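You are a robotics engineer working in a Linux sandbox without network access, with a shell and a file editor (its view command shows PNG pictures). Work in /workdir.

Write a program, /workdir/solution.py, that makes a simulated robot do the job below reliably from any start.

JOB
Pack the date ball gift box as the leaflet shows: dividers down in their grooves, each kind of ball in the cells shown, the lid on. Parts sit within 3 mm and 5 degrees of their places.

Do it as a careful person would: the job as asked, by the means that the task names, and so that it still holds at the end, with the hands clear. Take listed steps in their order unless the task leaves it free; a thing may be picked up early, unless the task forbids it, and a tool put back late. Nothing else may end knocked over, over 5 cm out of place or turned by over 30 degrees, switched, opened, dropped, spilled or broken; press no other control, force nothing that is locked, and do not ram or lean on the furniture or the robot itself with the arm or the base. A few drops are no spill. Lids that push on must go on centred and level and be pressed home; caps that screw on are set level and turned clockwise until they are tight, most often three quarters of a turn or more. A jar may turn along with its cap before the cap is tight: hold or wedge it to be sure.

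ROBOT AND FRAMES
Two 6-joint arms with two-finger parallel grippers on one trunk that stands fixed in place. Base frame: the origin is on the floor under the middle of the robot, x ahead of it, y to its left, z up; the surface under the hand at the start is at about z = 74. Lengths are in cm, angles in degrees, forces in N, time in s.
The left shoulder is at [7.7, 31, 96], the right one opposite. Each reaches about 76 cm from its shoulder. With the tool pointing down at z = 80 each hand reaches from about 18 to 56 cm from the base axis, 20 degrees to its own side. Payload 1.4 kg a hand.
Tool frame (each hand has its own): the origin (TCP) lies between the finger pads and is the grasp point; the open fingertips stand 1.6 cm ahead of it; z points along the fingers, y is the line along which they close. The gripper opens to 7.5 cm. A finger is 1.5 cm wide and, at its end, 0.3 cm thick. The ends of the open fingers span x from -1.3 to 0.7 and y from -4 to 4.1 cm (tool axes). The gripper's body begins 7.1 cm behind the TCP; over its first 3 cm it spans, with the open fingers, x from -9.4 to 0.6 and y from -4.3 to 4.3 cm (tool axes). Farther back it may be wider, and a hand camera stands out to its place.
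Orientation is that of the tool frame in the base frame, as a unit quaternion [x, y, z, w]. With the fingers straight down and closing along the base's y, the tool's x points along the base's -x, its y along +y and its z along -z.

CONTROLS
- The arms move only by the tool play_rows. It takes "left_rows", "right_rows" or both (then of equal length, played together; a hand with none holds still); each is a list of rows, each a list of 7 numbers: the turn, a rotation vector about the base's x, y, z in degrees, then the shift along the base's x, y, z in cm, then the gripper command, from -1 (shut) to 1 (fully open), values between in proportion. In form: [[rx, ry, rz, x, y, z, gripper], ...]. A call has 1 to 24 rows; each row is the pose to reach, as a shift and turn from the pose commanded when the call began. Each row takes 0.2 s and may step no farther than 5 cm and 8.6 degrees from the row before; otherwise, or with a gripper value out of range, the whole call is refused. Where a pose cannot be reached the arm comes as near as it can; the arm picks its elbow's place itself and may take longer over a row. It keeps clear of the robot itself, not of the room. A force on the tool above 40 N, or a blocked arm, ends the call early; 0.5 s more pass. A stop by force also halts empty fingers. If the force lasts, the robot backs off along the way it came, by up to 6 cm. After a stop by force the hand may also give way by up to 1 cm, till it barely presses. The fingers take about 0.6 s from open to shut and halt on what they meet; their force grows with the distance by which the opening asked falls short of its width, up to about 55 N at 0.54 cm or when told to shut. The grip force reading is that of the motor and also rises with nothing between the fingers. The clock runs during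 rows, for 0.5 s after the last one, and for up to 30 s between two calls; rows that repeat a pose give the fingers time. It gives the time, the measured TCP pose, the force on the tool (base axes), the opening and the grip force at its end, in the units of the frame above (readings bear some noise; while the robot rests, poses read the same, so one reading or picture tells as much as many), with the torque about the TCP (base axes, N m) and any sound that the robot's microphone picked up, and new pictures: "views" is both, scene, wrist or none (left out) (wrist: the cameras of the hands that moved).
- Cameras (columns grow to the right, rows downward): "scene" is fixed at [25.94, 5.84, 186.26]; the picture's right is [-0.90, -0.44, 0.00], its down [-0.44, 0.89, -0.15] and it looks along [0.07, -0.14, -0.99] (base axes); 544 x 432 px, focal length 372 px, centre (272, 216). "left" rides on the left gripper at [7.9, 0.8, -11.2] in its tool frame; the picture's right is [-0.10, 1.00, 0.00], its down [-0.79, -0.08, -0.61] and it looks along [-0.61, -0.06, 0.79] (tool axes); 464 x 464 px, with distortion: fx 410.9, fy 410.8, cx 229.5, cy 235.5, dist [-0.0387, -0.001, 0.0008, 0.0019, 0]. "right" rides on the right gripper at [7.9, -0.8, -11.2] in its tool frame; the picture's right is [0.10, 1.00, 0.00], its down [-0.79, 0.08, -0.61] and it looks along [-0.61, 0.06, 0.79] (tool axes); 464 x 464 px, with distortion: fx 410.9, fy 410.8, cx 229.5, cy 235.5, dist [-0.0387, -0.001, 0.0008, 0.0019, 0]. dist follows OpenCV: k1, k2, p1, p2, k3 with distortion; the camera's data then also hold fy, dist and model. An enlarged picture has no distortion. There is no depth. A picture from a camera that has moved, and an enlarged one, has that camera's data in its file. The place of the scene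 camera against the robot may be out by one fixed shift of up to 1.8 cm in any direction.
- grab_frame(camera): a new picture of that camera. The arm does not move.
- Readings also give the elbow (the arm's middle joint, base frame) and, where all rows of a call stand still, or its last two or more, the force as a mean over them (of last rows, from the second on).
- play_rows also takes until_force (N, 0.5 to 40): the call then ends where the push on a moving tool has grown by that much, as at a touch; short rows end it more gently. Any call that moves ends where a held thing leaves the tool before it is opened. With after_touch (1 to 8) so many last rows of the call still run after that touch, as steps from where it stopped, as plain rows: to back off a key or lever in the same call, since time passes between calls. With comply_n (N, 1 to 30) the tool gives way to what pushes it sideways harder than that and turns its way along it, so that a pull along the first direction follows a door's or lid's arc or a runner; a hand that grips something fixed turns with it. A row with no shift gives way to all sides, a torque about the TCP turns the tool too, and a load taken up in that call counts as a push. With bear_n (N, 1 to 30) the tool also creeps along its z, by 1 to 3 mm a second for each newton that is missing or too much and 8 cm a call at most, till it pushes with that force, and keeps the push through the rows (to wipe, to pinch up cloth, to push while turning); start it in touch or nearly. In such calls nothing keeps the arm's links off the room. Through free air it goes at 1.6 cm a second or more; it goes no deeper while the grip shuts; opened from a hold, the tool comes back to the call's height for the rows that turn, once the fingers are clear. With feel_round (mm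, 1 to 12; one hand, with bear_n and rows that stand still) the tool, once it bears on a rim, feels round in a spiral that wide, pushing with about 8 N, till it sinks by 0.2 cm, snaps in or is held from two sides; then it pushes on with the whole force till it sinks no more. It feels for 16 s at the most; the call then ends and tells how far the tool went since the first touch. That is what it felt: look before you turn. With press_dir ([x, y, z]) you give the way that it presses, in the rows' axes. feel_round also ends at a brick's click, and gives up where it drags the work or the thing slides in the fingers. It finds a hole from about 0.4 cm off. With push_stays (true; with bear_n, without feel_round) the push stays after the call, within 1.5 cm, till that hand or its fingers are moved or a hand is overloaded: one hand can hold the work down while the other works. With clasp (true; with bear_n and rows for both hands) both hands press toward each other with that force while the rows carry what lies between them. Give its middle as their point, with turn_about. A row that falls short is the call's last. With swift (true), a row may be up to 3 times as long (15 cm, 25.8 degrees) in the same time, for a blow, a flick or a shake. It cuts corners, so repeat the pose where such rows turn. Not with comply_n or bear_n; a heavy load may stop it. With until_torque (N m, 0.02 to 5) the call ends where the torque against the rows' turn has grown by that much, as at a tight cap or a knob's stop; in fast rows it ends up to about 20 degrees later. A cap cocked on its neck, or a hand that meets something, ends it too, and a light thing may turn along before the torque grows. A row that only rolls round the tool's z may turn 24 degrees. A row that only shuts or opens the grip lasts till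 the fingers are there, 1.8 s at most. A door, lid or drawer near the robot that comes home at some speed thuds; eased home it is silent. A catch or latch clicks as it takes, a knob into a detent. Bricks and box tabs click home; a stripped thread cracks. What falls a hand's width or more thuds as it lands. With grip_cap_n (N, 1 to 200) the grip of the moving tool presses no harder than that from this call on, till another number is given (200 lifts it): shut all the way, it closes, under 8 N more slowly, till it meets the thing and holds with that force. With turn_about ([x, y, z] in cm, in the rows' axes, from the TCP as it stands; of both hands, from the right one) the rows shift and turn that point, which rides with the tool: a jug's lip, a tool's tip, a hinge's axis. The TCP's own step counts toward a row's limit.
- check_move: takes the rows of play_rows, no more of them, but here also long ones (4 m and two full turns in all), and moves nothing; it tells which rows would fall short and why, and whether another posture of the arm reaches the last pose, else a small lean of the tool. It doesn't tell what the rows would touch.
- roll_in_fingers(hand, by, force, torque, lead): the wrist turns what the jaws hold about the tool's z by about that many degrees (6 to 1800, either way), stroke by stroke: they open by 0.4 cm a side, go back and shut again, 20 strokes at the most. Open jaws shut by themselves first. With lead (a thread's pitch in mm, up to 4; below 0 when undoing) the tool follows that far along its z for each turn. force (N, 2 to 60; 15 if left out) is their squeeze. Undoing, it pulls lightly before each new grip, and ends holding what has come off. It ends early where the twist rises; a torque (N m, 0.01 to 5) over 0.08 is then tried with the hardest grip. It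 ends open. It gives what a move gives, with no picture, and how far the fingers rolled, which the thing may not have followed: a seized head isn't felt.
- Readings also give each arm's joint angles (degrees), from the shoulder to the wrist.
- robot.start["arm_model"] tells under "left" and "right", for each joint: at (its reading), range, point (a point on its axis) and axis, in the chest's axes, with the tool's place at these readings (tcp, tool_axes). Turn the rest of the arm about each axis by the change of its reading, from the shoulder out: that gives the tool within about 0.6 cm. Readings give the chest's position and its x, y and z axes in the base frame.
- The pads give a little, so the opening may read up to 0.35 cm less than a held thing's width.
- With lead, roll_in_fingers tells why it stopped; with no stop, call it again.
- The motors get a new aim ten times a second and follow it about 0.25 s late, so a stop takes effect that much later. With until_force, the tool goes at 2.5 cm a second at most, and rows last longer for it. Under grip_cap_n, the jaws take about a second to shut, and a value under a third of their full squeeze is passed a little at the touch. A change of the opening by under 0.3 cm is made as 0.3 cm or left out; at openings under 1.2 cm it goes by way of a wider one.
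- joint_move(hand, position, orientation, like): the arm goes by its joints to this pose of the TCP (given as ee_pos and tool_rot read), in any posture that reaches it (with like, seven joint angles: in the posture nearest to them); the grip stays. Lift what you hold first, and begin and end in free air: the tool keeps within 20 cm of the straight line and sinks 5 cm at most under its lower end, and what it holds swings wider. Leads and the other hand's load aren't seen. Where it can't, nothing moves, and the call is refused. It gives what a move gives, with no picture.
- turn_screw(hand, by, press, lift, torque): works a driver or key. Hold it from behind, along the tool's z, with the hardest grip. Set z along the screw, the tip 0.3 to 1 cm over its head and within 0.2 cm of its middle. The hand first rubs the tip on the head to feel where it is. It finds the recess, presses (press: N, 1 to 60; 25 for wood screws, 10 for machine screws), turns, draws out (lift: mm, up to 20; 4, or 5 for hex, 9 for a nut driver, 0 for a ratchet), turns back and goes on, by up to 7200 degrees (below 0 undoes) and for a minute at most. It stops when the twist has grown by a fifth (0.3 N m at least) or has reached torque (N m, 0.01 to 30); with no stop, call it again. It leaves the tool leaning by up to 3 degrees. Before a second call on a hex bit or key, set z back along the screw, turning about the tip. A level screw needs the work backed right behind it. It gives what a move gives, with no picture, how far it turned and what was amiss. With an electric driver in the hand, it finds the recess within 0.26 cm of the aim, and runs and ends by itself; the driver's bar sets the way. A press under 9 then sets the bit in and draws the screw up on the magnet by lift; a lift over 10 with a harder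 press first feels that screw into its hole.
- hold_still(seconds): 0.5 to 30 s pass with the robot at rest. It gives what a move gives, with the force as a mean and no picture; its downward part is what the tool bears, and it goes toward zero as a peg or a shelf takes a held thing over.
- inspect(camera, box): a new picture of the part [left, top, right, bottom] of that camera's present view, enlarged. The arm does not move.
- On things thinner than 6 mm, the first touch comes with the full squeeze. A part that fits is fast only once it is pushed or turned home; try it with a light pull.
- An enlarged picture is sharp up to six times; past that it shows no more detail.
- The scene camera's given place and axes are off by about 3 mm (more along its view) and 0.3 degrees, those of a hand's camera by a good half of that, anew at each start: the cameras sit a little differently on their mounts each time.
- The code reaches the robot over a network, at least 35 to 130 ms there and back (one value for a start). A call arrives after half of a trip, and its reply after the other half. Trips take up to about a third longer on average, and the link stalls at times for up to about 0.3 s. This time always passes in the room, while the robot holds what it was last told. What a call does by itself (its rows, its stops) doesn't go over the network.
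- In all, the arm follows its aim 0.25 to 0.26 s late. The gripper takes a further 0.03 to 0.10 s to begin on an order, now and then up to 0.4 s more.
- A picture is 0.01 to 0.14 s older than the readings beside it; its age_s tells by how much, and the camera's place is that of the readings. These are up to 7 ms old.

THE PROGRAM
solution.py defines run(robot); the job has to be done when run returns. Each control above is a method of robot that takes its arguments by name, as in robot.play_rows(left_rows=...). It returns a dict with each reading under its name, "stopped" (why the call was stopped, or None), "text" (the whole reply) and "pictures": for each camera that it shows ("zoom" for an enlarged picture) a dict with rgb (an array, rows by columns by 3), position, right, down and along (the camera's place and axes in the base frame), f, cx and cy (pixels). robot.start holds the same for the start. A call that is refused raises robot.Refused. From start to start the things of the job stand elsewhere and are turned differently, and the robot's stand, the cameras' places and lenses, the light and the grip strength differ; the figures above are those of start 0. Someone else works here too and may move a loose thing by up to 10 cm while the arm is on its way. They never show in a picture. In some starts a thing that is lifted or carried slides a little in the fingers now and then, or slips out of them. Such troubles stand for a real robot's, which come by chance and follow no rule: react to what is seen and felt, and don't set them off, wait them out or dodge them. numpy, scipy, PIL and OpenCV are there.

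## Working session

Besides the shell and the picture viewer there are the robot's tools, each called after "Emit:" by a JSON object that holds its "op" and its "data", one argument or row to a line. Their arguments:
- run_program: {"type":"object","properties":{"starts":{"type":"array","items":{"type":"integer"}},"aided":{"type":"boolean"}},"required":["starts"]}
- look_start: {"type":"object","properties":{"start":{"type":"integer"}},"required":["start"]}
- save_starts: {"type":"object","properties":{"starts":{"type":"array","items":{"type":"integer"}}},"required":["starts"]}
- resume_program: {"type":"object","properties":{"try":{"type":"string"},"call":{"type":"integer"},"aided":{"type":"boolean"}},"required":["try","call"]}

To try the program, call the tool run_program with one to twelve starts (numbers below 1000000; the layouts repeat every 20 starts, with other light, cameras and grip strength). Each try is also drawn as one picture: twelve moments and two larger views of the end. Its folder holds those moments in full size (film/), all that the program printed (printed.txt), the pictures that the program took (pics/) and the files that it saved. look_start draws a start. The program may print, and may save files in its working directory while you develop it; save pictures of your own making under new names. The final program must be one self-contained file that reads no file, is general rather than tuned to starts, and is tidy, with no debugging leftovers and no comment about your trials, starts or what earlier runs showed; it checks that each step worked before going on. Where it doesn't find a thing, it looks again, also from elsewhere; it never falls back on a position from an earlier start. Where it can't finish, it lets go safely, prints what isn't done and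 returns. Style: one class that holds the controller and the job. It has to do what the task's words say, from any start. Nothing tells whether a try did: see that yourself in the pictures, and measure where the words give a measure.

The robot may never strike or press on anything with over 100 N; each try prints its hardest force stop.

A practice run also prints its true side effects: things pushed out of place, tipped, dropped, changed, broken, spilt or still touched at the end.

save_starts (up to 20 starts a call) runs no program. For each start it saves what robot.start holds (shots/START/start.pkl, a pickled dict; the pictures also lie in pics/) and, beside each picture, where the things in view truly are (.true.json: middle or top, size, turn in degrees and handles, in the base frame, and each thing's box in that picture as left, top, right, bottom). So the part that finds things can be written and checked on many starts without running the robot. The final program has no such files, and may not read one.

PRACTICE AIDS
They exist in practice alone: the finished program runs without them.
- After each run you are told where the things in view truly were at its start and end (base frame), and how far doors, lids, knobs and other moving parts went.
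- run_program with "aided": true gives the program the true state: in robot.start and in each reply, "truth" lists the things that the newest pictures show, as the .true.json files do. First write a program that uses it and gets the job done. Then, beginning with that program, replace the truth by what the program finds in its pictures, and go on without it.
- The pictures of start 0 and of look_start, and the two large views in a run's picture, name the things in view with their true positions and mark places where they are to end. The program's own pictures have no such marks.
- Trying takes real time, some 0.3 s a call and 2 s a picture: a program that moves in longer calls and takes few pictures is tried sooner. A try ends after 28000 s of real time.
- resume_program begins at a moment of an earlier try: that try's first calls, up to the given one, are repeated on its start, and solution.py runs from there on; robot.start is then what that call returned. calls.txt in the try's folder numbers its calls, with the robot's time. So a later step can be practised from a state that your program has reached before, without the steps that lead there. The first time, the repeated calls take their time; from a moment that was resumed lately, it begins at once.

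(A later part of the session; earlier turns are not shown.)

```bash
cd /workdir; ls; wc -l src/*.py; cat src/e_arms.py
```

```text
__pycache__
an1.py
an10.py
an11.py
an12.py
an13.py
an14.py
an15.py
an16.py
an16h.py
an17.py
an18.py
an19.py
an2.py
an20.py
an21.py
an22.py
an23.py
an24.py
an25.py
an26.py
an27.py
an28.py
an29.py
an3.py
an30.py
an31.py
an32.py
an33.py
an34.py
an35.py
an36.py
an4.py
an40.py
an41.py
an42.py
an43.py
an44.py
an45.py
an46.py
an47.py
an48.py
an49.py
an5.py
an50.py
an51.py
an52.py
an53.py
an54.py
an55.py
an56.py
an57.py
an58.py
an59.py
an6.py
an60.py
an61.py
an62.py
an63.py
an64.py
an65.py
an7.py
an8.py
an9.py
build.py
dev.py
devtail.py
e1.py
e2.py
e3.py
e4.py
e5.py
ed.py
exp1.py
exp2.py
exp_drop.txt
exp_high.txt
exp_late.txt
final_051.py
final_055.py
final_061.py
fitlib.py
kin.py
lib.py
lint.py
mod.py
mont.py
pics
rp.py
runs
s1.py
s2.py
shots
slides.py
solution.py
src
src_bak_026
src_bak_030
src_bak_038
src_bak_039
src_bak_049
src_bak_051
src_bak_055
src_bak_056
src_bak_061
start0
summ.py
t1.py
t2.py
t3.py
t_fall.py
t_gap.py
t_scene.py
t_win.py
t_win2.py
t_win3.py
tones.npy
tr.py
tr2.py
v
vis.py
  249 src/a_geometry.py
  112 src/b_models.py
  261 src/c_vision.py
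  143 src/cc_balls.py
   27 src/d_setup.py
  275 src/e_arms.py
  241 src/f_job.py
  312 src/g_balls.py
 1620 total

class Packer:
    """The controller and the job."""

    def __init__(self, robot):
        self.robot = robot
        self.left, self.right = self.arms = [make_arm(robot.start, name) for name in ("left", "right")]
        self.box = body("box", box_shape(), frame((38, -5, TABLE_Z)), slack=RESTING_SLACK)
        self.lid = body("lid", lid_shape(), frame((55, -5, TABLE_Z + LID_REST)), slack=RESTING_SLACK)
        self.rack = body("rack", rack_shape(), frame((39, -28, TABLE_Z)), slack=RESTING_SLACK)
        self.dividers = [body("short divider" if k else "long divider", divider_shape(k == 0),
                              frame((0, -k * RACK_PITCH, RACK_TOP)), self.rack, RACKED_SLACK) for k in range(6)]
        self.plate = body("plate", make_shape([block((0, PLATE_X), (-60, 60), (TABLE_Z, PLATE_Z), BLANK)]), frame())
        self.key = None                 # the kind of ball for each cell
        self.balls, self.packed = [], {}
        self.rims = np.zeros((0, 3))    # points on the tray's rim, which the fingers keep off
        self.vacated = []               # spots where balls have lain
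        self.failures = []              # poses of the hand that came to nothing

    # ------------------------------------------------------------ moving

    def other(self, arm):
        return self.left if arm is self.right else self.right

    def note(self, reply):
        for arm in self.arms:
            sense(arm, reply)
        return reply

    def play(self, arm, poses, **options):
        """Command these poses, a row each. Tells whether they were played to the end."""
        while len(poses):
            rows = [[*map(float, gap(arm.command, T)), 2 * arm.opening / FULL_OPENING - 1] for T in poses[:24]]
            reply = self.note(self.robot.play_rows(**{arm.name + "_rows": rows}, views="none", **options))
            arm.command, poses = poses[:24][-1], poses[24:]
            if reply["stopped"]:
                print(f"A move of the {arm.name} arm was cut short: {reply['stopped']}")
            if reply["stopped"] or "out of reach" in reply["text"]:
                arm.command, arm.adrift = arm.read, True
                return False
        return True

    def grip(self, arm, opening, **cap):
        """Work the fingers. The joints are not led meanwhile, or they would creep on."""
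        arm.opening = opening
        self.play(arm, paced(arm.command, [forward(arm, arm.q + arm.sag)[0]] * (8 if cap else 3)), **cap)

    def drive(self, arm, path, free):
        """Take the joints along a path. Each is led by its dead band, which free moves measure."""
        heading, turning_point, commands = np.zeros(6), arm.q, []
        for last, q in zip([arm.q, *path], path):
            onward = np.where(np.abs(q - last) > 0.015, np.sign(q - last), heading)
            heading, turning_point = onward, np.where(onward != heading, last, turning_point)
            commands.append(q + arm.sag + heading * arm.drag)
        poses = [forward(arm, q)[0] for q in commands + [commands[-1]] * 2]
        if not self.play(arm, paced(arm.command, poses)):
            return False
        error = path[-1] - arm.q
        if free and arm.adrift:
            arm.command, arm.adrift = forward(arm, commands[-1] - error)[0], False
        elif free and np.abs(error).max() > 1.8:
            arm.adrift = True
        elif free:
            telling = (heading * (arm.q - turning_point) > 0.08) | (heading * error > 0)
            error = np.clip(error, -0.7, 0.7) * telling
            arm.sag = 0.98 * arm.sag + 0.3 * error
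            arm.drag = np.clip(arm.drag + 0.2 * heading * error, 0.1, 1.8)
        return True

    def route(self, arm, goals, pace):
        """Joint angles for straight lines through these poses of the hand, easing in at the last."""
        poses, last = [], arm.read
        for goal in goals:
            goal = read_pose(arm, goal)
            step = gap(last, goal)
            n = int(max(norm(step[3:]), norm(step[:3]) / 2.2) / pace) + 1
            poses += [moved(last, step * k / n) for k in range(1, n + 1)]
            last = goal
        poses[-1:] = [moved(last, -step / n * share) for share in (0.5, 0.2, 0.07, 0)]
        path = [arm.q]
        for T in poses:
            path.append(inverse(arm, T, path[-1])[0])
        return path[1:]

    def move(self, arm, goal, free=True):
        return self.drive(arm, self.route(arm, [goal], 2.5), free)

    def shift_joints(self, arm, step, free=True):
        """A small move of some joints. Those that have too short a way take a run-up; the shoulder ends sinking."""
        goal, heading = arm.q + step, np.sign(step)
        heading[SHOULDER] = abs(heading[SHOULDER])
        back = step - heading * np.maximum(heading * step, JOINT_RUN_UP)
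        if np.abs(back).max() > 0.01:
            self.drive(arm, [arm.q + back], free)
        run = heading * np.maximum(heading * (goal - arm.q), 0)
        return self.drive(arm, [arm.q + run * (1 - left ** 2) for left in np.linspace(1, 0, 8)[1:]], free)

    def sink(self, arm, angle):
        """Lower the hand by the shoulder alone, pushing a little harder where it stops short."""
        goal = arm.q[SHOULDER] + angle
        for extra in (0, 0.3, 0.7):
            if arm.q[SHOULDER] < goal - 0.25:
                self.shift_joints(arm, np.eye(6)[SHOULDER] * (goal + extra - arm.q[SHOULDER]), False)

    def nudge(self, arm, goal, points, levelling=0.5, free=True):
        """A fine move that brings these points of the hand where the goal has them, with as few joints as will do.

        What the shoulder alone could make good counts little. The points' differences in height count by levelling.
        """
        J, now = forward(arm, arm.q)[1], apply(arm.hand.local, points)
        effects = [J[3:] + np.radians(1) * np.cross(J[:3].T, r).T for r in now - arm.hand.local[:3, 3]]
        table = np.dstack([effects, apply(goal, points) - now])
        height = table[:, 2].mean(0)
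        table = (table - table[..., SHOULDER, None] * height / height[SHOULDER]) * [[1], [1], [levelling]]
        table = np.vstack([*table, 0.4 * height, 0.03 * np.c_[J[:3], gap(arm.hand.local, goal)[:3]]])
        options = []
        for used in product((0, 1), repeat=6):
            effect = table[:, :6] * used
            step = np.linalg.lstsq(effect, table[:, 6], rcond=None)[0] * used
            scatter = ((effect * (JOINT_SCATTER + 0.04 * np.abs(step))) ** 2).sum()
            options.append((norm(effect @ step - table[:, 6]) ** 2 + 0.7 * scatter, step))
        return self.shift_joints(arm, min(options[1:], key=lambda option: option[0])[1], free)

    def bear(self, arm, goal, force, point):
        """Push down at a point, on the way to a pose as read: each joint is led by as much as its load bends it."""
        J, q = forward(arm, arm.q)[1], inverse(arm, goal, arm.q, -5)[0]
        lever = (point - arm.hand.local[:3, 3]) / 100
        torques = np.degrees(J[3:].T @ -UP) / 100 + J[:3].T @ np.cross(lever, -UP)
        lead = np.degrees(force * torques / JOINT_STIFFNESS) + arm.drag * np.sign(np.round(q - arm.q, 1))
        steps = np.linspace(inverse(arm, arm.command, arm.q, -5)[0], q + arm.sag + lead, 5)[[1, 2, 3, 4, 4, 4]]
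        return self.play(arm, paced(arm.command, [forward(arm, step)[0] for step in steps]))

    def travel(self, arm, goal, site, height=88.0):
        """Rise, cross to another site at a safe height, and sink to the goal.

        Where the other arm is in the way, it is parked first. Where the trunk is, the hand goes outward first.
        """
        arm.site, arm.bias, other = site, arm.biases.get(site, arm.bias), self.other(arm)
        for outward in (0, 5):
            arm.hand.local = true_pose(arm, arm.read)
            start = frame((outward, 0, 0)) @ arm.hand.local
            way = [start] * bool(outward) + [raised(T, max(0, height - T[2, 3])) for T in (start, goal)]
            path = self.route(arm, way + [goal], 3.0)
            if other.site != "park" and min(arms_gap(arm, q, other, other.q) for q in path) < ARM_GAP / 2:
                self.park(other)
            if self.drive(arm, path, True):
                return True
            if body_gap(arm, arm.read) > 0:
                break
        return False

    def park(self, arm):
        if not any(self.travel(arm, tool_frame((25, 52 * arm.side, 100)), "park", height) for height in (98, 92, 95)):
            raise RuntimeError(f"the {arm.name} arm could not be cleared away")

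    def miss(self, arm, goal):
        """How far the arm falls short of a pose."""
        return inverse(arm, read_pose(arm, goal), rest_angles(arm, goal), 4.0)[1]

    def clearance(self, arm, goal, other_goal):
        """The gap between the arms when this one is at its goal and the other at the other."""
        other = self.other(arm)
        q, other_q = (inverse(one, T, rest_angles(one, T))[0] for one, T in ((arm, goal), (other, other_goal)))
        return arms_gap(arm, q, other, other_q)

    def strain(self, arm, poses, bend=95):
        """How ill these poses suit an arm: 100 and more is out of reach, and a stretched elbow is set less exactly."""
        reached = [inverse(arm, read_pose(arm, T), rest_angles(arm, T), 4.0) for T in poses]
        cramped = max(0, -min(body_gap(arm, read_pose(arm, T)) for T in poses))
        stretched = max(100 + miss if miss > 0.3 else max(0, bend - q[ELBOW]) for q, miss in reached)
        return stretched + cramped * (10 + 15 * cramped)

    # ------------------------------------------------------------ looking

    def view_of(self, arm, picture):
        arm.read = camera_frame(picture) @ inv(arm.mount)
        arm.q, arm.hand.local = inverse(arm, arm.read, arm.q, -5)[0], true_pose(arm, arm.read)
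        hands = [a.hand for a in self.arms]
        held = [part for part in self.dividers + [self.lid] if any(part.parent is hand for hand in hands)]
        return make_view(picture, arm.hand, hands, [self.plate, *held, *(ball for ball in self.balls if ball.parent)])

    def snap(self, arm):
        return self.view_of(arm, self.robot.grab_frame(camera=arm.name)["pictures"][arm.name])

    def zoom(self, arm, points, margin=1.5):
        """An enlarged picture of these points, with a margin in cm."""
        camera = aimed(arm.lens)
        pixels, depth = project(camera, points)
        half = min(np.ptp(pixels, axis=0).max() / 2 + margin * camera.f[0] / depth.min(), 231)
        middle = np.clip((pixels.min(0) + pixels.max(0)) / 2, half, 463 - half)
        reply = self.robot.inspect(camera=arm.name, box=[int(v) for v in np.r_[middle - half, middle + half]])
        return self.view_of(arm, reply["pictures"]["zoom"])

    def with_load(self, part):
        """A part, and the dividers and the lid that sit in or on it."""
        return [part] + [other for other in self.dividers + [self.lid] if other.parent is part]

    def settle(self, views, parts, reaches=(1.0, 0.5, 0.25, 0.15), least=0.55):
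        """Fit models to pictures. Where all of them are well matched, learn from that where the hands are."""
        if parts[0] is self.box and parts[-1] is self.lid:
            least *= WINDOW_LOSS
        bodies = parts + [view.eye for view in views]
        before = [b.local for b in bodies]
        fit(views, parts, reaches)
        if any(view.share < least or view.found < 25 for view in views):
            for b, local in zip(bodies, before):
                b.local = local
            return False
        for arm in self.arms:
            if any(view.eye is arm.hand for view in views):
                arm.bias = arm.biases[arm.site] = swing(arm, arm.read).T @ gap(arm.read, arm.hand.local)
        return True

    def recognise(self, arm, part, afar=False):
        """Find a part in the hand's picture. Close by, a small offset is the hand's error, a large one a moved part."""
        view, parts, expected = self.snap(arm), self.with_load(part), part.local
        hand, doubt = arm.hand.local, 0 if afar else 2.0 if arm.site in arm.biases else 6.0
        share, relative, load = 0.6, None, [p.local for p in parts[1:]]
        for span, turn_by, step in [(20, 30, 1.0)] if afar else [(5, 6, 0.7), (13, 35, 1.0)]:
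            for _, pose in seek(aimed(view), parts, span, turn_by, step) if share < 0.7 else ():
                part.local = pose
                fit([view], parts, (1.6, 1.0, 0.5), rigid=True)
                fit([view], parts, (1.0, 1.0, 0.5, 0.25))
                if view.share > share and view.found > 40:
                    share, relative, load = view.share, inv(arm.hand.local) @ part.local, [p.local for p in parts[1:]]
                for thing, local in zip([arm.hand] + parts, [hand, expected] + load):
                    thing.local = local
        if relative is None:
            return False
        level = np.r_[np.degrees(np.cross((hand @ relative)[:3, 2], UP)), 0, 0, 0]
        seen = moved(hand, level) @ relative
        if part.slack == FALLEN_SLACK:
            part.local = hand @ relative
        elif norm(seen[:2, 3] - expected[:2, 3]) > doubt or abs(yaw_of(seen) - yaw_of(expected)) > 1 + 1.5 * doubt:
            part.local = frame((*seen[:2, 3], expected[2, 3]), yaw_of(seen))
        arm.hand.local = part.local @ inv(relative)
        if not self.settle([view], parts, (0.3, 0.15)):
            part.local, arm.hand.local = expected, hand
            return False
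        part.seen = True
        return True

    def outlook(self, arm, target, angles, others=()):
        """The first pose, of (bearing, elevation, range), that sees the target, clear of the other hand's poses."""
        options = []
        for heading, elevation, distance in angles:
            T = viewpoint(arm, target, heading, elevation, distance)
            crowding = max(0, 1 - body_gap(arm, T), *[ARM_GAP - self.clearance(arm, T, other) for other in others])
            hidden = 0.1 * overhang(arm, T, (max(target[0], self.box.local[0, 3]) - 7, 0, TABLE_Z))
            options.append((0.05 * self.strain(arm, [T], 40) + crowding + hidden, T))
            if options[-1][0] == 0:
                break
        return min(options, key=lambda option: option[0])[1]

    def face(self, arm, target, site, elevation, distance):
        """Turn the hand's camera on a target, from straight behind it if the arm reaches that."""
        radial = bearing(target - arm.base)
        angles = [(share * radial, elevation + more, distance - abs(more) / 4)
                  for more in (0, -8, -16, 10, 20) for share in (0, 0.5, 1)]
        self.travel(arm, self.outlook(arm, target, angles), site)

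    def find(self, arm, part):
        """Look at a whole part from close by, so that the hand knows where it is. If need be, search from afar."""
        centre = part.shape.points.mean(0)
        for shift in [None] * part.seen + [(0, 0, 0), (0, -13, 0), (0, 13, 0), (-8, 0, 0), (8, 0, 0)]:
            if shift:
                guess, part.local = part.local, frame(shift) @ part.local
                self.face(arm, apply(part.local, centre), "afar", 50, 46)
                if not self.recognise(arm, part, True):
                    part.local = guess
                    continue
            self.face(arm, apply(part.local, centre), part.name, 60, 35)
            if self.recognise(arm, part):
                return
        raise RuntimeError(f"the {part.name} was not found")
```

```bash
cd /workdir; cat src/f_job.py
```

```text
    # ------------------------------------------------------------ setting a part into or onto the box

    def offset(self, part, place):
        """How far the key points of a part are from where this place on the box has them, in the place's axes."""
        return apply(inv(self.box.local @ place) @ pose_of(part), part.shape.ends) - part.shape.ends

    def watch(self, arm, part, coarse=False):
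        """Both cameras look at the box and at the part that the hand holds over it."""
        if part.parent is arm.hand and not self.holds(arm):
            return False
        has_edges, ends = len(part.shape.points) > 0, apply(pose_of(part), part.shape.ends)
        views = [self.snap(arm), self.zoom(self.other(arm), ends, 3.5 if has_edges else 9)]
        reaches = (1.6, 1.0, 0.5, 0.25, 0.15) if coarse else (0.6, 0.3, 0.15)
        if has_edges:
            return self.settle(views, self.with_load(self.box) + [part], reaches, 0.4) and part.share > 0.4
        if not self.settle(views, self.with_load(self.box), reaches, 0.45):
            return False
        if part.kind is not None:
            reach = (0.8, 0.8, 0.15) if part.parent is self.box else 0.8 if coarse else 0.4
            centre, match = trace(views, ends[0], reach)
            part.share = match.sum()
            if match[0] > 0.15 or part.parent is self.box:
                part.local[:3, 3] = apply(inv(pose_of(part.parent)), centre)
        return True

    def station(self, arm, over, target, bearings):
        """Bring the other hand to where it sees a point of the box from the side, clear of the arm's pose over it."""
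        watcher, stands = self.other(arm), ((35, 36), (42, 38), (35, 42), (42, 46), (50, 42))
        angles = [(yaw_of(self.box.local) + a, rise, far) for a in bearings for rise, far in stands]
        others = [raised(self.box.local @ over, height) for height in (-1, 7)]
        goal = self.outlook(watcher, apply(self.box.local, target), angles, others)
        if norm(gap(watcher.hand.local, goal)[3:]) > 1.5:
            self.travel(watcher, goal, "watch")

    def bring(self, arm, part, entry, target, bearings):
        """Carry a part over its entry, till both cameras have it and the box in sight."""
        watcher = self.other(arm)
        for attempt in range(4):
            over, order = entry @ inv(part.local), np.roll(bearings, -attempt)
            if attempt:
                self.park(arm)
                self.find(watcher, self.box)
                watcher.biases.pop("watch", None)
            if watcher.site == "watch":
                self.station(arm, over, target, order)
            elif watcher.site != "park":
                self.park(watcher)
            before = self.box.local
            self.travel(arm, raised(before @ over, 7 if part is self.lid else 2.5), "box", (before @ over)[2, 3] + 4)
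            if watcher.site != "watch":
                self.station(arm, over, target, order)
            if not self.holds(arm):
                return False
            if self.recognise(watcher, self.box) and norm(gap(before, self.box.local)[3:]) < 1.5:
                if part is self.lid:
                    self.move(arm, raised(self.box.local @ over, 2.5))
                if self.watch(arm, part, True):
                    return True
        return False

    def holds(self, arm):
        return arm.hand.width > arm.least_width

    def landing(self, arm, part, entry):
        """The shoulder turn that lowers a held part to the height of entry, and its offsets from entry there."""
        before, hand = self.offset(part, entry), arm.hand.local
        arm.hand.local = moved(hand, forward(arm, arm.q)[1][:, SHOULDER])
        rate = self.offset(part, entry) - before
        arm.hand.local = hand
        angle = -before[:, 2].mean() / rate[:, 2].mean()
        return angle, before + angle * rate

    def line_up(self, arm, part, entry, tolerance):
        """Nudge a part till the shoulder alone would lower it into its entry. The last word is the cameras'."""
        seen = True
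        for patience in range(24):
            error = np.abs(self.landing(arm, part, entry)[1]).max(0) / tolerance / (1 + 0.07 * patience)
            if not (0.4 < self.offset(part, entry)[:, 2].mean() < 1.2 and error.max() < 1):
                swing_down = forward(arm, arm.q)[1][:, SHOULDER]
                goal = moved(self.box.local @ entry @ inv(part.local), swing_down * 0.75 / swing_down[5])
                seen = False
                if not self.nudge(arm, goal, apply(part.local, part.shape.ends), 0.5 if error[2] < 1 else 2):
                    break
            elif seen:
                return True
            elif not (seen := self.watch(arm, part)):
                break
        return False

    def enter(self, arm, part, entry, tolerance):
        """Line a part up just over its entry and lower it, again and again till all its ends are past the rim."""
        for _ in range(8):
            if not self.line_up(arm, part, entry, tolerance):
                return False
            per_cm, height = -1 / forward(arm, arm.q)[1][5, SHOULDER], np.inf
            while self.over_rim(part) < height - 0.1:
                height = self.over_rim(part)
                self.sink(arm, (height + 0.4) * per_cm)
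                if not self.watch(arm, part):
                    return False
                if self.over_rim(part) < -0.15:
                    return True
            rise = np.eye(6)[SHOULDER] * (0.75 - self.offset(part, entry)[:, 2].mean()) * per_cm
            self.drive(arm, [arm.q - rise * k / 3 for k in (1, 2, 3)], True)
            if not self.watch(arm, part):
                return False
        return False

    def over_rim(self, part):
        """How far the highest end of a part is above the rim."""
        return apply(pose_of(part), part.shape.ends)[:, 2].max() - self.box.local[2, 3] - RIM

    def proud(self, part, place):
        """How far a part stands above its place. The fit tells the lid's mean height better than its tilt."""
        heights = self.offset(part, place)[:, 2]
        return min(heights.max(), 2 * heights.mean()) if part is self.lid else heights.max()

    def press(self, arm, part, place):
        """Level a part and push it down, harder only where it sticks, till it is home. Then take the push off."""
        start = read_pose(arm, levelled(pose_of(part)) @ inv(part.local))
        force, way = 2, self.offset(part, place)[:, 2].mean()
        while force < 35:
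            sunk = start[2, 3] - arm.read[2, 3]
            if not self.bear(arm, raised(start, -sunk - 0.4), force, pose_of(part)[:3, 3]):
                break
            if start[2, 3] - arm.read[2, 3] < sunk + 0.2:
                force += 3
            if start[2, 3] - arm.read[2, 3] > way - 0.3:
                if not self.watch(arm, part) or self.proud(part, place) < 0.12:
                    break
        self.bear(arm, arm.read, 0, pose_of(part)[:3, 3])

    def back_off(self, arm, height=4.5):
        self.move(arm, raised(arm.hand.local, height))

    def clasp(self, arm, force, least, most):
        """Shut the fingers. If they meet nothing of a width between these, open them again and back off."""
        opening, arm.pickup, arm.least_width = arm.opening, arm.hand.local, 0.85 * least
        self.grip(arm, 0, grip_cap_n=force)
        if least < arm.hand.width < most:
            return True
        self.grip(arm, opening)
        self.back_off(arm)
        return False

    def let_go(self, arm, part, room, parent, slack=None):
        """Open the fingers and rise. Fingers that have wedged in a cell are eased first, or they would lift the box."""
        self.grip(arm, arm.hand.width + room)
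        if arm.hand.width < arm.opening - 0.15:
            self.grip(arm, arm.hand.width - 0.25)
        attach(part, parent, slack)
        arm.pickup = None
        self.back_off(arm)

    def pinch(self, arm, part, grasp):
        """Take the lid by its knob, or a divider by its faces, which turn it into line with the pads."""
        arm.opening, parts = (4.4, [part]) if part is self.lid else (2.4, self.with_load(part.parent))
        for step, height in enumerate((3.5, 0, 0, 0)):
            goal = raised((pose_of(part) if part is self.lid else levelled(pose_of(part), 0.4)) @ grasp, height)
            if step < 2:
                arrived = self.move(arm, goal)
            elif (np.abs(apply(inv(goal), arm.hand.local[:3, 3])) > (0.4, 0.12, 0.25)).any():
                arrived = self.nudge(arm, goal, np.zeros((1, 3)), free=False)
            else:
                break
            if not (arrived and self.settle([self.snap(arm)], parts, least=0.35) and part.share > 0.35):
                self.back_off(arm)
                return False
        if not self.clasp(arm, FULL_GRIP, *((1.5, 3) if part is self.lid else (0.1, 1))):
            return False
        if part is self.lid:
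            attach(part, arm.hand, KNOB_SLACK)
        else:
            part.local = part.local @ frame(roll=-np.degrees(np.arcsin(pose_of(part)[2, 1])))
            attach(part, arm.hand, PINCHED_SLACK)
            held = inv(part.local)
            part.local = inv(tool_frame(held[:3, 3] * [1, 0, 1], 0, np.degrees(np.arctan2(held[0, 2], -held[2, 2]))))
        return True

    def fetch(self, arm, part, grasp, entry, target, bearings, tolerance):
        """Take a divider or the lid and set it into its entry. One that slips away is sought and taken again."""
        origin = part.parent, part.local, part.slack
        for _ in range(8):
            if part.parent is not arm.hand:
                self.find(arm, part.parent or part)
                if not self.pinch(arm, part, grasp):
                    continue
                self.back_off(arm)
            if self.bring(arm, part, entry, target, bearings) and self.enter(arm, part, entry, tolerance):
                return
            if not self.holds(arm):
                if part is self.lid:
                    behind_hand = 0.75 * pose_of(part)[:2, 3] + 0.25 * origin[1][:2, 3]
                    origin = None, frame((*behind_hand, TABLE_Z + 1.5)), FALLEN_SLACK
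                (part.parent, part.local, part.slack), arm.pickup = origin, None
        raise RuntimeError(f"the {part.name} could not be {'set in' if part.parent is arm.hand else 'taken'}")

    def seat(self, arm, part, grasp, place):
        """Press a part home, let go and look whether it is down. If not, take it and press again."""
        for attempt in range(4):
            if attempt and not self.pinch(arm, part, grasp):
                continue
            self.press(arm, part, place)
            self.let_go(arm, part, 1.1, self.box, GROOVED_SLACK)
            part.local[:2, 3] = place[:2, 3]
            views = [self.snap(one) for one in self.arms]
            seen = self.settle(views, self.with_load(self.box), (0.6, 0.3, 0.15), 0.45)
            if seen and part.share > 0.4 and self.proud(part, place) < 0.2:
                part.local, part.slack = place, SEATED_SLACK
                return
        raise RuntimeError(f"the {part.name} is not down in its place")

    def set_divider(self, k):
        arm, divider = self.right, self.dividers[k]
        place = frame((0, PITCH * (k - 3), FLOOR)) if k else frame((0, 0, FLOOR), 90)
        pitch = -np.degrees(CARD_HEAD_START / np.ptp(divider.shape.ends))
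        entry = raised(place, CARD_HEIGHT) @ frame(yaw=-pitch * slant(arm, self.box.local @ place)[1], pitch=pitch)
        target, bearings = ((0, place[1, 3], 3.8), (-70, -55, -40)) if k else ((0, 4, 3.8), (-25, -40, -10, -55))
        grasps = [tip_frame((-PITCH / 2, 0, CARD_HEIGHT - 1.15), 0, tilt) for tilt in range(0, 36, 5)]
        costs = [self.strain(arm, [raised(self.box.local @ place @ grasp, h) for h in (2, 5)]) for grasp in grasps]
        grasp = grasps[np.argmin(costs + 2.5 * np.arange(len(costs)))]
        self.fetch(arm, divider, grasp, entry, target, bearings, (0.08, 0.07, 0.15))
        self.seat(arm, divider, grasp, place)

    def close_lid(self):
        lid, knob, options = self.lid, np.array([0, 0, LID_HEIGHT + KNOB_HEIGHT - 0.55]), []
        for arm, tilt in product(self.arms, range(0, 36, 7)):
            heading = bearing(self.box.local[:3, 3] - arm.base) - yaw_of(self.box.local)
            grasp = holding(knob, KNOB_IN_HAND, heading, tilt)
            costs = [self.strain(arm, [raised(T @ grasp, h) for h in (0, 5)], bend)
                     for T, bend in ((lid.local, 55), (raised(self.box.local, RIM), 95))]
            options.append((sum(costs) + 0.5 * tilt, arm, grasp))
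        _, arm, grasp = min(options, key=lambda option: option[0])
        pitch, roll = np.degrees(LID_HEAD_START / np.ptp(lid.shape.ends[:, :2], axis=0))
        entry = frame((0, 0, RIM + LID_HEAD_START / 2), 0, pitch, arm.side * roll)
        target, bearings = (0, -3 * arm.side, RIM), arm.side * np.array([45, 60, 30, 75])
        self.park(self.other(arm))
        self.fetch(arm, lid, grasp, entry, target, bearings, (0.1, 0.1, 0.2))
        self.seat(arm, lid, grasp, frame((0, 0, FLOOR)))
```

```bash
cd /workdir; cat src/g_balls.py; cat rp.py; cat an65.py
```

```text
    # ------------------------------------------------------------ balls

    def read_leaflet(self):
        """The leaflet stands behind the lid; its picture from above is low on the right."""
        for spot in ((14, -13, 9), (14, -4, 10), (14, -22, 10), (16, -13, 16), (14, 8, 10)):
            self.face(self.right, self.lid.local[:3, 3] + spot, "leaflet", 30, 38)
            self.key = read_key(self.snap(self.right))
            if self.key:
                return
        raise RuntimeError("the leaflet could not be read")

    def room_at(self, points, over=False):
        """How far points are beside, or also over, the box, the lid and the leaflet's wedge behind the lid."""
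        (u, v, w), (x, y, z) = (apply(inv(part.local), points).T for part in (self.box, self.lid))
        beside = np.maximum([abs(u) - 5.8, -x - 5.8], [abs(v) - 15, abs(y) - 15 - np.maximum(x - 3, 0)])
        return (np.maximum(beside, [w - RIM, z - LID_HEIGHT]) if over else beside).min(0)

    def loose(self):
        return [ball for ball in self.balls if ball.parent is None]

    def missing(self):
        """The kinds of which the key has more than are mapped."""
        return list(Counter(self.key) - Counter(ball.kind for ball in self.balls))

    def survey(self):
        """Map the balls that lie about, looking to the left of the box and then all round till none is missing."""
        self.balls, self.left.opening = list(self.packed.values()), max(self.left.opening, BALL_OPENING)
        self.park(self.right)
        self.find(self.left, self.box)
        for spot in SURVEY_SPOTS:
            self.face(self.left, np.r_[self.box.local[:2, 3] + spot, BALL_Z], "box", 60, 40)
            view = self.snap(self.left)
            rims = spot_rims(view)
            self.rims = np.vstack([self.rims, rims[self.room_at(rims) > 4]])
            for seen in spot_balls(view):
                centre, as_knob = (at_height(view, project(view, seen)[0], z)[0] for z in (BALL_Z, BALL_Z + LID_HEIGHT))
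                if self.room_at(centre) > 0 and self.room_at(as_knob) > -3:
                    self.balls = [ball for ball in self.balls if norm(pose_of(ball)[:3, 3] - centre) > 2.8]
                    self.balls.append(body("ball", ball_shape(), frame(centre), kind=kind_of(view, seen)))
            if not self.missing():
                return
        self.rescue()

    def rescue(self):
        """A missing ball may have fallen into a cell. If that is not one for its kind, it is lifted out."""
        self.find(self.left, self.box)
        view, cells = self.snap(self.left), [cell for cell in range(len(CELLS)) if cell not in self.packed]
        traces = {cell: trace([view], apply(self.box.local, CELLS[cell]), (0.7, 0.7, 0.15)) for cell in cells}
        cell = max(cells, key=lambda cell: traces[cell][1][0])
        ball = body("ball", ball_shape(), frame(traces[cell][0]), kind=self.missing()[0])
        attach(ball, self.box, None)
        for _ in range(4):
            if not ((arm := self.gather(ball, cell, (-45, 45))) and self.clasp(arm, BALL_GRIP, 1.5, 3.45)):
                return
            if ball.kind == self.key[cell]:
                self.let_go(arm, ball, 0.5, self.box)
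                return self.tend(arm, ball, cell)
            self.grip(arm, 3.75)
            self.sink(arm, -0.6 / forward(arm, arm.q)[1][5, SHOULDER])
            self.grip(arm, 0, grip_cap_n=BALL_GRIP)
            ball.local = frame(CELLS[cell])
            self.back_off(arm, 6)
            if self.holds(arm):
                ball.parent, ball.local = arm.hand, frame((0, 0, FINGER_TIP))
                self.lay_down(arm, ball, self.free_spot(arm))
                return self.survey()
            self.watch(arm, ball, True)

    def distrust(self, grasp):
        """A cost for each time that a grasp like this one has failed."""
        return 20 * sum(norm(step[:3]) < 35 and norm(step[3:]) < 3 for step in (gap(T, grasp) for T in self.failures))

    def grasp_on(self, arm, centre, tilt):
        """The grasp on a ball with most room for the fingers and the sight, for the least turn; and what it costs."""
        others = np.array([ball.local[:3, 3] for ball in self.loose() if norm(ball.local[:3, 3] - centre) > 1])
        rims, options = self.rims[norm(self.rims - centre) < 5], []
        for turn_by in range(-90, 91, 15):
            grasp = holding(centre, BALL_IN_HAND, bearing(centre - arm.base) + turn_by, tilt)
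            tips = (centre + np.outer((-2.6, -2, 2, 2.6), grasp[:3, 1]))[:, None]
            sight = np.linspace(centre - 0.5 * UP, (grasp @ arm.mount)[:3, 3], 20)
            rooms = (norm((tips - rims)[..., :2]) - 0.3, norm(tips - others.reshape(-1, 3)) - BALL_RADIUS,
                     self.room_at(apply(grasp, OPEN_FINGERS), True), self.room_at(sight, True))
            cramped = max(0, -min(body_gap(arm, read_pose(arm, raised(grasp, height))) for height in (0, 3)))
            cost = 0.15 * abs(turn_by) + 40 * sum(1 - room.min(initial=1) for room in rooms) + 15 * cramped
            options.append((cost + self.distrust(grasp), turn_by, grasp))
        return next((grasp, cost) for cost, turn_by, grasp in sorted(options, key=lambda option: option[0])
                    if turn_by == 0 or self.miss(arm, grasp) < 0.3)

    def costs(self, arm, point, loose):
        """What each tilt costs an arm that holds a ball at this point, on the table or over the box."""
        costs = []
        for tilt in BALL_TILTS:
            straight = holding(point, BALL_IN_HAND, bearing(point - arm.base), tilt)
            grasp, cost = self.grasp_on(arm, point, tilt) if loose else (straight, self.distrust(straight))
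            costs.append(cost + self.strain(arm, [grasp, raised(grasp, 3)], 85) + 0.4 * abs(tilt))
        return np.array(costs)

    def close_in(self, arm, ball, grasp):
        """Bring the open fingers round a ball, looking at it anew at each stop. Part of its outline may be hidden."""
        mapped, sightings, arm.opening = ball.local[:3, 3].copy(), [], BALL_OPENING
        for back in (8, 3.5, 0, 0, 0):
            goal = frame(ball.local[:3, 3] - mapped) @ grasp @ frame((0, 0, -back))
            if not sightings:
                arrived = self.travel(arm, goal, "box", 85)
            elif len(sightings) < 3:
                arrived = self.move(arm, goal)
            elif (np.abs(apply(inv(arm.hand.local), ball.local[:3, 3]) - BALL_IN_HAND) > 0.22).any():
                arrived = self.nudge(arm, goal, BALL_IN_HAND[None], free=False)
            else:
                break
            view = self.snap(arm)
            seen = spot_balls(view, ball.local[:3, 3], 1.5 if sightings else 6)
            if not seen and (sightings or self.room_at(mapped) < 4):
                centre, match = trace([view], ball.local[:3, 3], (0.6, 0.6, 0.15) if sightings else (1.6, 1.6, 0.15))
                seen = [centre] if match[0] > 0.14 else []
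            if not sightings:
                seen = [centre for centre in seen if kind_of(view, centre) == ball.kind and self.room_at(centre) > -1]
            if not (arrived and seen):
                self.back_off(arm)
                return False
            sightings.append((view.pose[:3, 3], min(seen, key=lambda centre: norm(centre - ball.local[:3, 3]))))
            ball.local[:3, 3] = pinpoint(np.r_[sightings[-1][1][:2], BALL_Z], (9, 9, 0.5), sightings)
        return True

    def take_ball(self, arm, ball, tilt):
        """Lift a ball with a light grip. A way that fails is noted, so that others are tried first."""
        grasp = self.grasp_on(arm, ball.local[:3, 3], tilt)[0]
        if self.close_in(arm, ball, grasp) and self.clasp(arm, BALL_GRIP, 2.85, 3.45):
            spot = np.r_[apply(grasp, BALL_IN_HAND)[:2], ball.local[2, 3]]
            in_hand = apply(inv(arm.hand.local), ball.local[:3, 3]) * [1, 0, 1]
            ball.parent, ball.local = arm.hand, inv(holding((0, 0, 0), in_hand, 0, tilt))
            self.back_off(arm)
            if self.holds(arm):
                self.vacated.append(spot)
                return True
        self.failures.append(grasp)
        return False

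    def lower_into(self, arm, part, cell, heading):
        """Bring a held ball, or the bare fingertips, over a cell till the tips are just clear of the dividers."""
        def entry():
            return frame((*CELLS[cell, :2], RIM + 0.2 - apply(inv(part.local), TIP_OUTLINE)[:, 2].min()), heading)
        for _ in range(2):
            if self.bring(arm, part, entry(), entry()[:3, 3], arm.side * np.array([70, 55, 40, 85])):
                if self.line_up(arm, part, entry(), (0.1, 0.1, 1)):
                    self.sink(arm, self.landing(arm, part, entry())[0])
                    return self.holds(arm)
            if not self.holds(arm):
                return False
        self.failures.append(self.box.local @ entry() @ inv(part.local))
        return False

    def place_ball(self, arm, ball, tilt, cell):
        """Carry a ball over its cell and let it drop in. If the hand cannot get there, the ball is laid back."""
        if arm is self.right or self.right.site != "watch":
            self.park(self.other(arm))
        if not self.take_ball(arm, ball, tilt):
            return False
        heading = bearing(apply(self.box.local, CELLS[cell]) - arm.base) - yaw_of(self.box.local)
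        if not self.lower_into(arm, ball, cell, heading):
            return self.holds(arm) and self.lay_down(arm, ball, self.vacated[-1])
        self.let_go(arm, ball, 0.55, self.box)
        return self.tend(arm, ball, cell)

    def tend(self, arm, ball, cell):
        """Look whether a ball lies in its cell. If it has rolled aside, ease it back to the middle."""
        for tries_left in range(5, -1, -1):
            if arm:
                ball.local = frame(CELLS[cell])
                if not (self.watch(arm, ball, True) and ball.share > 0.45):
                    return False
            if not tries_left or norm((ball.local[:3, 3] - CELLS[cell])[:2]) < 0.2:
                break
            if arm := self.gather(ball, cell, range(-90, 90, 15)):
                self.let_go(arm, ball, 0.5, self.box)
        self.packed[cell] = ball
        self.balls = self.loose() + list(self.packed.values())
        return True

    def gather(self, ball, cell, headings):
        """Close the fingertips round a cell's middle, along the way that its ball lies off. Gives the arm used."""
        off, options = (ball.local[:3, 3] - CELLS[cell])[:2], []
        for arm, heading, tilt in product(self.arms, headings, BALL_TILTS):
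            entry, hold = frame((*CELLS[cell, :2], RIM + 0.2), heading), holding((0, 0, 0), lowest_tip(tilt), 0, tilt)
            grasp = self.box.local @ entry @ hold
            cost = self.strain(arm, [grasp, raised(grasp, 3)], 85) + self.distrust(grasp)
            askew = wrap(heading + yaw_of(self.box.local) - bearing(self.box.local[:3, 3] - arm.base))
            cost += 0.4 * abs(tilt) + 0.2 * abs(askew) + 100 * abs(off @ entry[:2, 0])
            options.append((cost, arm, entry, hold))
        _, arm, entry, hold = min(options, key=lambda option: option[0])
        self.grip(arm, 2 * (abs(off @ entry[:2, 1]) + BALL_RADIUS + 0.15))
        tips = body("fingertips", ball_shape(), inv(hold), arm.hand)
        if self.lower_into(arm, tips, cell, yaw_of(entry)):
            self.grip(arm, CAGE_OPENING, grip_cap_n=BALL_GRIP)
            return arm

    def free_spot(self, arm):
        """Of the spots where balls have lain, the one that suits this arm best."""
        def crowding(spot):
            return sum(max(0, 4.5 - norm(ball.local[:3, 3] - spot)) for ball in self.loose())
        return min(self.vacated, key=lambda spot: self.costs(arm, spot, True).min() + 100 * crowding(spot))

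    def lay_down(self, arm, ball, spot):
        tilt = BALL_TILTS[self.costs(arm, spot, True).argmin()]
        goal = self.grasp_on(arm, spot + 0.15 * UP, tilt)[0] @ frame(BALL_IN_HAND - ball.local[:3, 3])
        self.park(self.other(arm))
        self.travel(arm, raised(goal, 1.5), "box", goal[2, 3] + 7)
        if not self.holds(arm):
            return False
        self.move(arm, goal, free=False)
        self.let_go(arm, ball, 0.8, None)
        return True

    def best_relay(self, kind):
        """The cost, ball, tilt and spot with which the left hand best lays a ball of this kind out for the right."""
        spot, balls = self.free_spot(self.right), [ball for ball in self.loose() if ball.kind == kind]
        costs = np.array([self.costs(self.left, ball.local[:3, 3], True) for ball in balls])
        costs += self.costs(self.left, spot, True)
        return costs.min(), balls[costs.min(1).argmin()], BALL_TILTS[costs.min(0).argmin()], spot

    def relay(self, ball, tilt, spot):
        self.park(self.right)
        return self.take_ball(self.left, ball, tilt) and self.lay_down(self.left, ball, spot)

    def fill_cell(self, cells):
        """Go for one of these cells with the ball, hand and tilt that suit best. Tells whether that went well."""
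        options = []
        for arm in self.arms:
            there = {cell: self.costs(arm, apply(self.box.local, CELLS[cell] + UP), False) for cell in cells}
            for ball in self.loose():
                if fitting := [cell for cell in cells if self.key[cell] == ball.kind]:
                    here = self.costs(arm, ball.local[:3, 3], True)
                    far = 0.3 * norm(ball.local[:3, 3] - self.right.base)
                    options += [(cost + far, cost, arm, ball, tilt, cell) for cell in fitting
                                for cost, tilt in zip(np.maximum(here, there[cell]), BALL_TILTS)]
        if not options:
            return False
        _, cost, arm, ball, tilt, cell = min(options, key=lambda option: option[0])
        if cost > 50 and self.vacated:
            detour, *relay = self.best_relay(ball.kind)
            if detour < cost - 5:
                return self.relay(*relay)
        return self.place_ball(arm, ball, tilt, cell)

    def fill_row(self, row):
        for _ in range(20):
            if not (cells := [cell for cell in row if cell not in self.packed]):
                return
            if not self.fill_cell(cells):
                self.survey()
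        raise RuntimeError("not all balls could be found and taken")

    def review(self):
        """Each hand looks over the cells once more: a ball may have rolled aside, or be gone, since it was put in."""
        for arm in self.arms:
            self.park(self.other(arm))
            self.find(arm, self.box)
            view = self.snap(arm)
            view.pose = inv(self.box.local) @ view.pose
            for cell, ball in list(self.packed.items()):
                if rings(view, CELLS[cell], [BALL_RADIUS], 24)[1].all():
                    centre, match = trace([view], CELLS[cell] + 0.13 * UP, (0.7, 0.7, 0.02))
                    ball.local, aside = frame(centre), norm((centre - CELLS[cell])[:2]) > 0.26
                    if match[0] < 0.12 or (aside and not self.tend(None, ball, cell)):
                        del self.packed[cell]
            self.fill_row(range(len(CELLS)))

    # ------------------------------------------------------------ the whole job

    def prepare(self):
        """Find out how the cameras sit on the hands, where the box and the lid are, and what the leaflet shows."""
        for arm in self.arms:
            self.park(arm)
            arm.hand.mount = frame(-fingertip_shift([arm.lens, self.snap(arm)])) @ arm.mount
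        self.find(self.right, self.box)
        self.lid.local[:2, 3] = self.box.local[:2, 3] + (16, 0)
        self.rack.local[:2, 3] = self.box.local[:2, 3] + (0, -22)
        self.find(self.right, self.lid)
        self.read_leaflet()
        self.park(self.right)
        self.find(self.left, self.box)

    def withdraw(self):
        """Lay down what a hand still holds where it was taken, and clear both hands away."""
        for arm in sorted(self.arms, key=lambda one: one.pickup is not None):
            if arm.pickup is not None and arm.opening == 0 and self.holds(arm):
                if norm(gap(arm.pickup, arm.hand.local)[3:]) > 2.5:
                    self.travel(arm, raised(arm.pickup, 3), arm.site)
                    self.move(arm, raised(arm.pickup, 0.2), free=False)
                self.grip(arm, arm.hand.width + 1)
            self.park(arm)

    def pack(self):
        steps = [("looking the things over", self.prepare),
                 *((f"divider {k + 1}", partial(self.set_divider, k)) for k in range(6)),
                 ("finding the balls", self.survey),
                 ("the far row of balls", partial(self.fill_row, range(6))),
                 ("the near row of balls", partial(self.fill_row, range(6, 12))),
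                 ("checking the balls", self.review),
                 ("the lid", self.close_lid)]
        try:
            while steps:
                steps[0][1]()
                steps.pop(0)
        except Exception as trouble:
            print(f"Stopped: {trouble}. Not done: {', '.join(name for name, _ in steps)}.")
        with suppress(RuntimeError, self.robot.Refused):
            self.withdraw()


def run(robot):
    Packer(robot).pack()
import sys,json,pickle,glob,os,numpy as np,cv2
from PIL import Image
exec(''.join(open(f).read() for f in sorted(glob.glob(os.environ.get('SRC','/workdir/src')+'/*.py'))))
np.set_printoptions(precision=2,suppress=True,linewidth=170)
def pic(f):
    p=json.load(open(f[:-4]+'.json')); p['rgb']=np.array(Image.open(f).convert('RGB'))
    for k in ('position','right','down','along'): p[k]=np.array(p[k],float)
    return p
def draw(view, parts):
    im = view.rgb.astype(np.uint8).copy(); e = edges(aimed(view), parts)
    for p, h, t in zip(e.pixel, e.half, e.tone):
        a, b = (p - 0.5 * h) * 16, (p + 0.5 * h) * 16
        cv2.line(im, tuple(a.astype(int)), tuple(b.astype(int)), [(0, 255, 0), (0, 0, 255), (0, 255, 255)][t], 1, cv2.LINE_AA, 4)
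    return im
def setup(start,d,boxpose):
    P=Packer(Bag(start=pickle.load(open(f'/workdir/shots/{start}/start.pkl','rb'))))
    for arm,n in zip(P.arms,('002_left','006_right')):
        arm.hand.mount = frame(-fingertip_shift([arm.lens, P.view_of(arm,pic(f'{d}/{n}.png'))])) @ arm.mount
    P.box.local=boxpose; P.box.seen=True; P.key=[0,1,2,3]*3
    for k,v in enumerate(P.dividers):
        v.parent,v.local,v.slack=P.box,(frame((0,PITCH*(k-3),FLOOR)) if k else frame((0,0,FLOOR),90)),SEATED_SLACK
    return P
def fill(P,cells):
    P.packed={c:body('ball',ball_shape(),frame(CELLS[c]),P.box,kind=P.key[c]) for c in cells}; P.balls=list(P.packed.values())
from rp import *
d='runs/061_start719/pics'; B=frame((30.9,5.95,74),8); P=setup(719,d,B)
P.right.hand.local=frame((0,-200,200)); ims=[]
arm=P.left; arm.bias=np.array([-0.25,4.65,0.14,-0.1,0.22,-0.1])
for n in (701,714,726,739,742,747,751,755,777):
    fill(P,[0,1,2,3,4,5,7,6]); arm.hand.width=3.1; P.box.local=B
    p=pic(f'{d}/{n}_left.png'); T=camera_frame(p)@inv(arm.mount); arm.q=rest_angles(arm,T)
    P.balls.append(body('ball',ball_shape(),frame(BALL_IN_HAND),arm.hand))
    v=P.view_of(arm,p); parts=P.with_load(P.box); h0=arm.hand.local
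    fit([v],parts,(1.6,1,.5,.25,.15) if n not in (742,751,755) else (0.6,0.3,0.15))
    h=B@inv(P.box.local)@arm.hand.local; b=swing(arm,arm.read).T@gap(arm.read,h)
    print(n,round(v.share,2),v.found,b,gap(h0,h))
    ims.append(cv2.resize(draw(v,parts),(400,400)))
    if v.share>0.45: arm.bias=b
Image.fromarray(np.vstack([np.hstack(ims[k:k+3]) for k in range(0,9,3)])).save('v/m.png')
```

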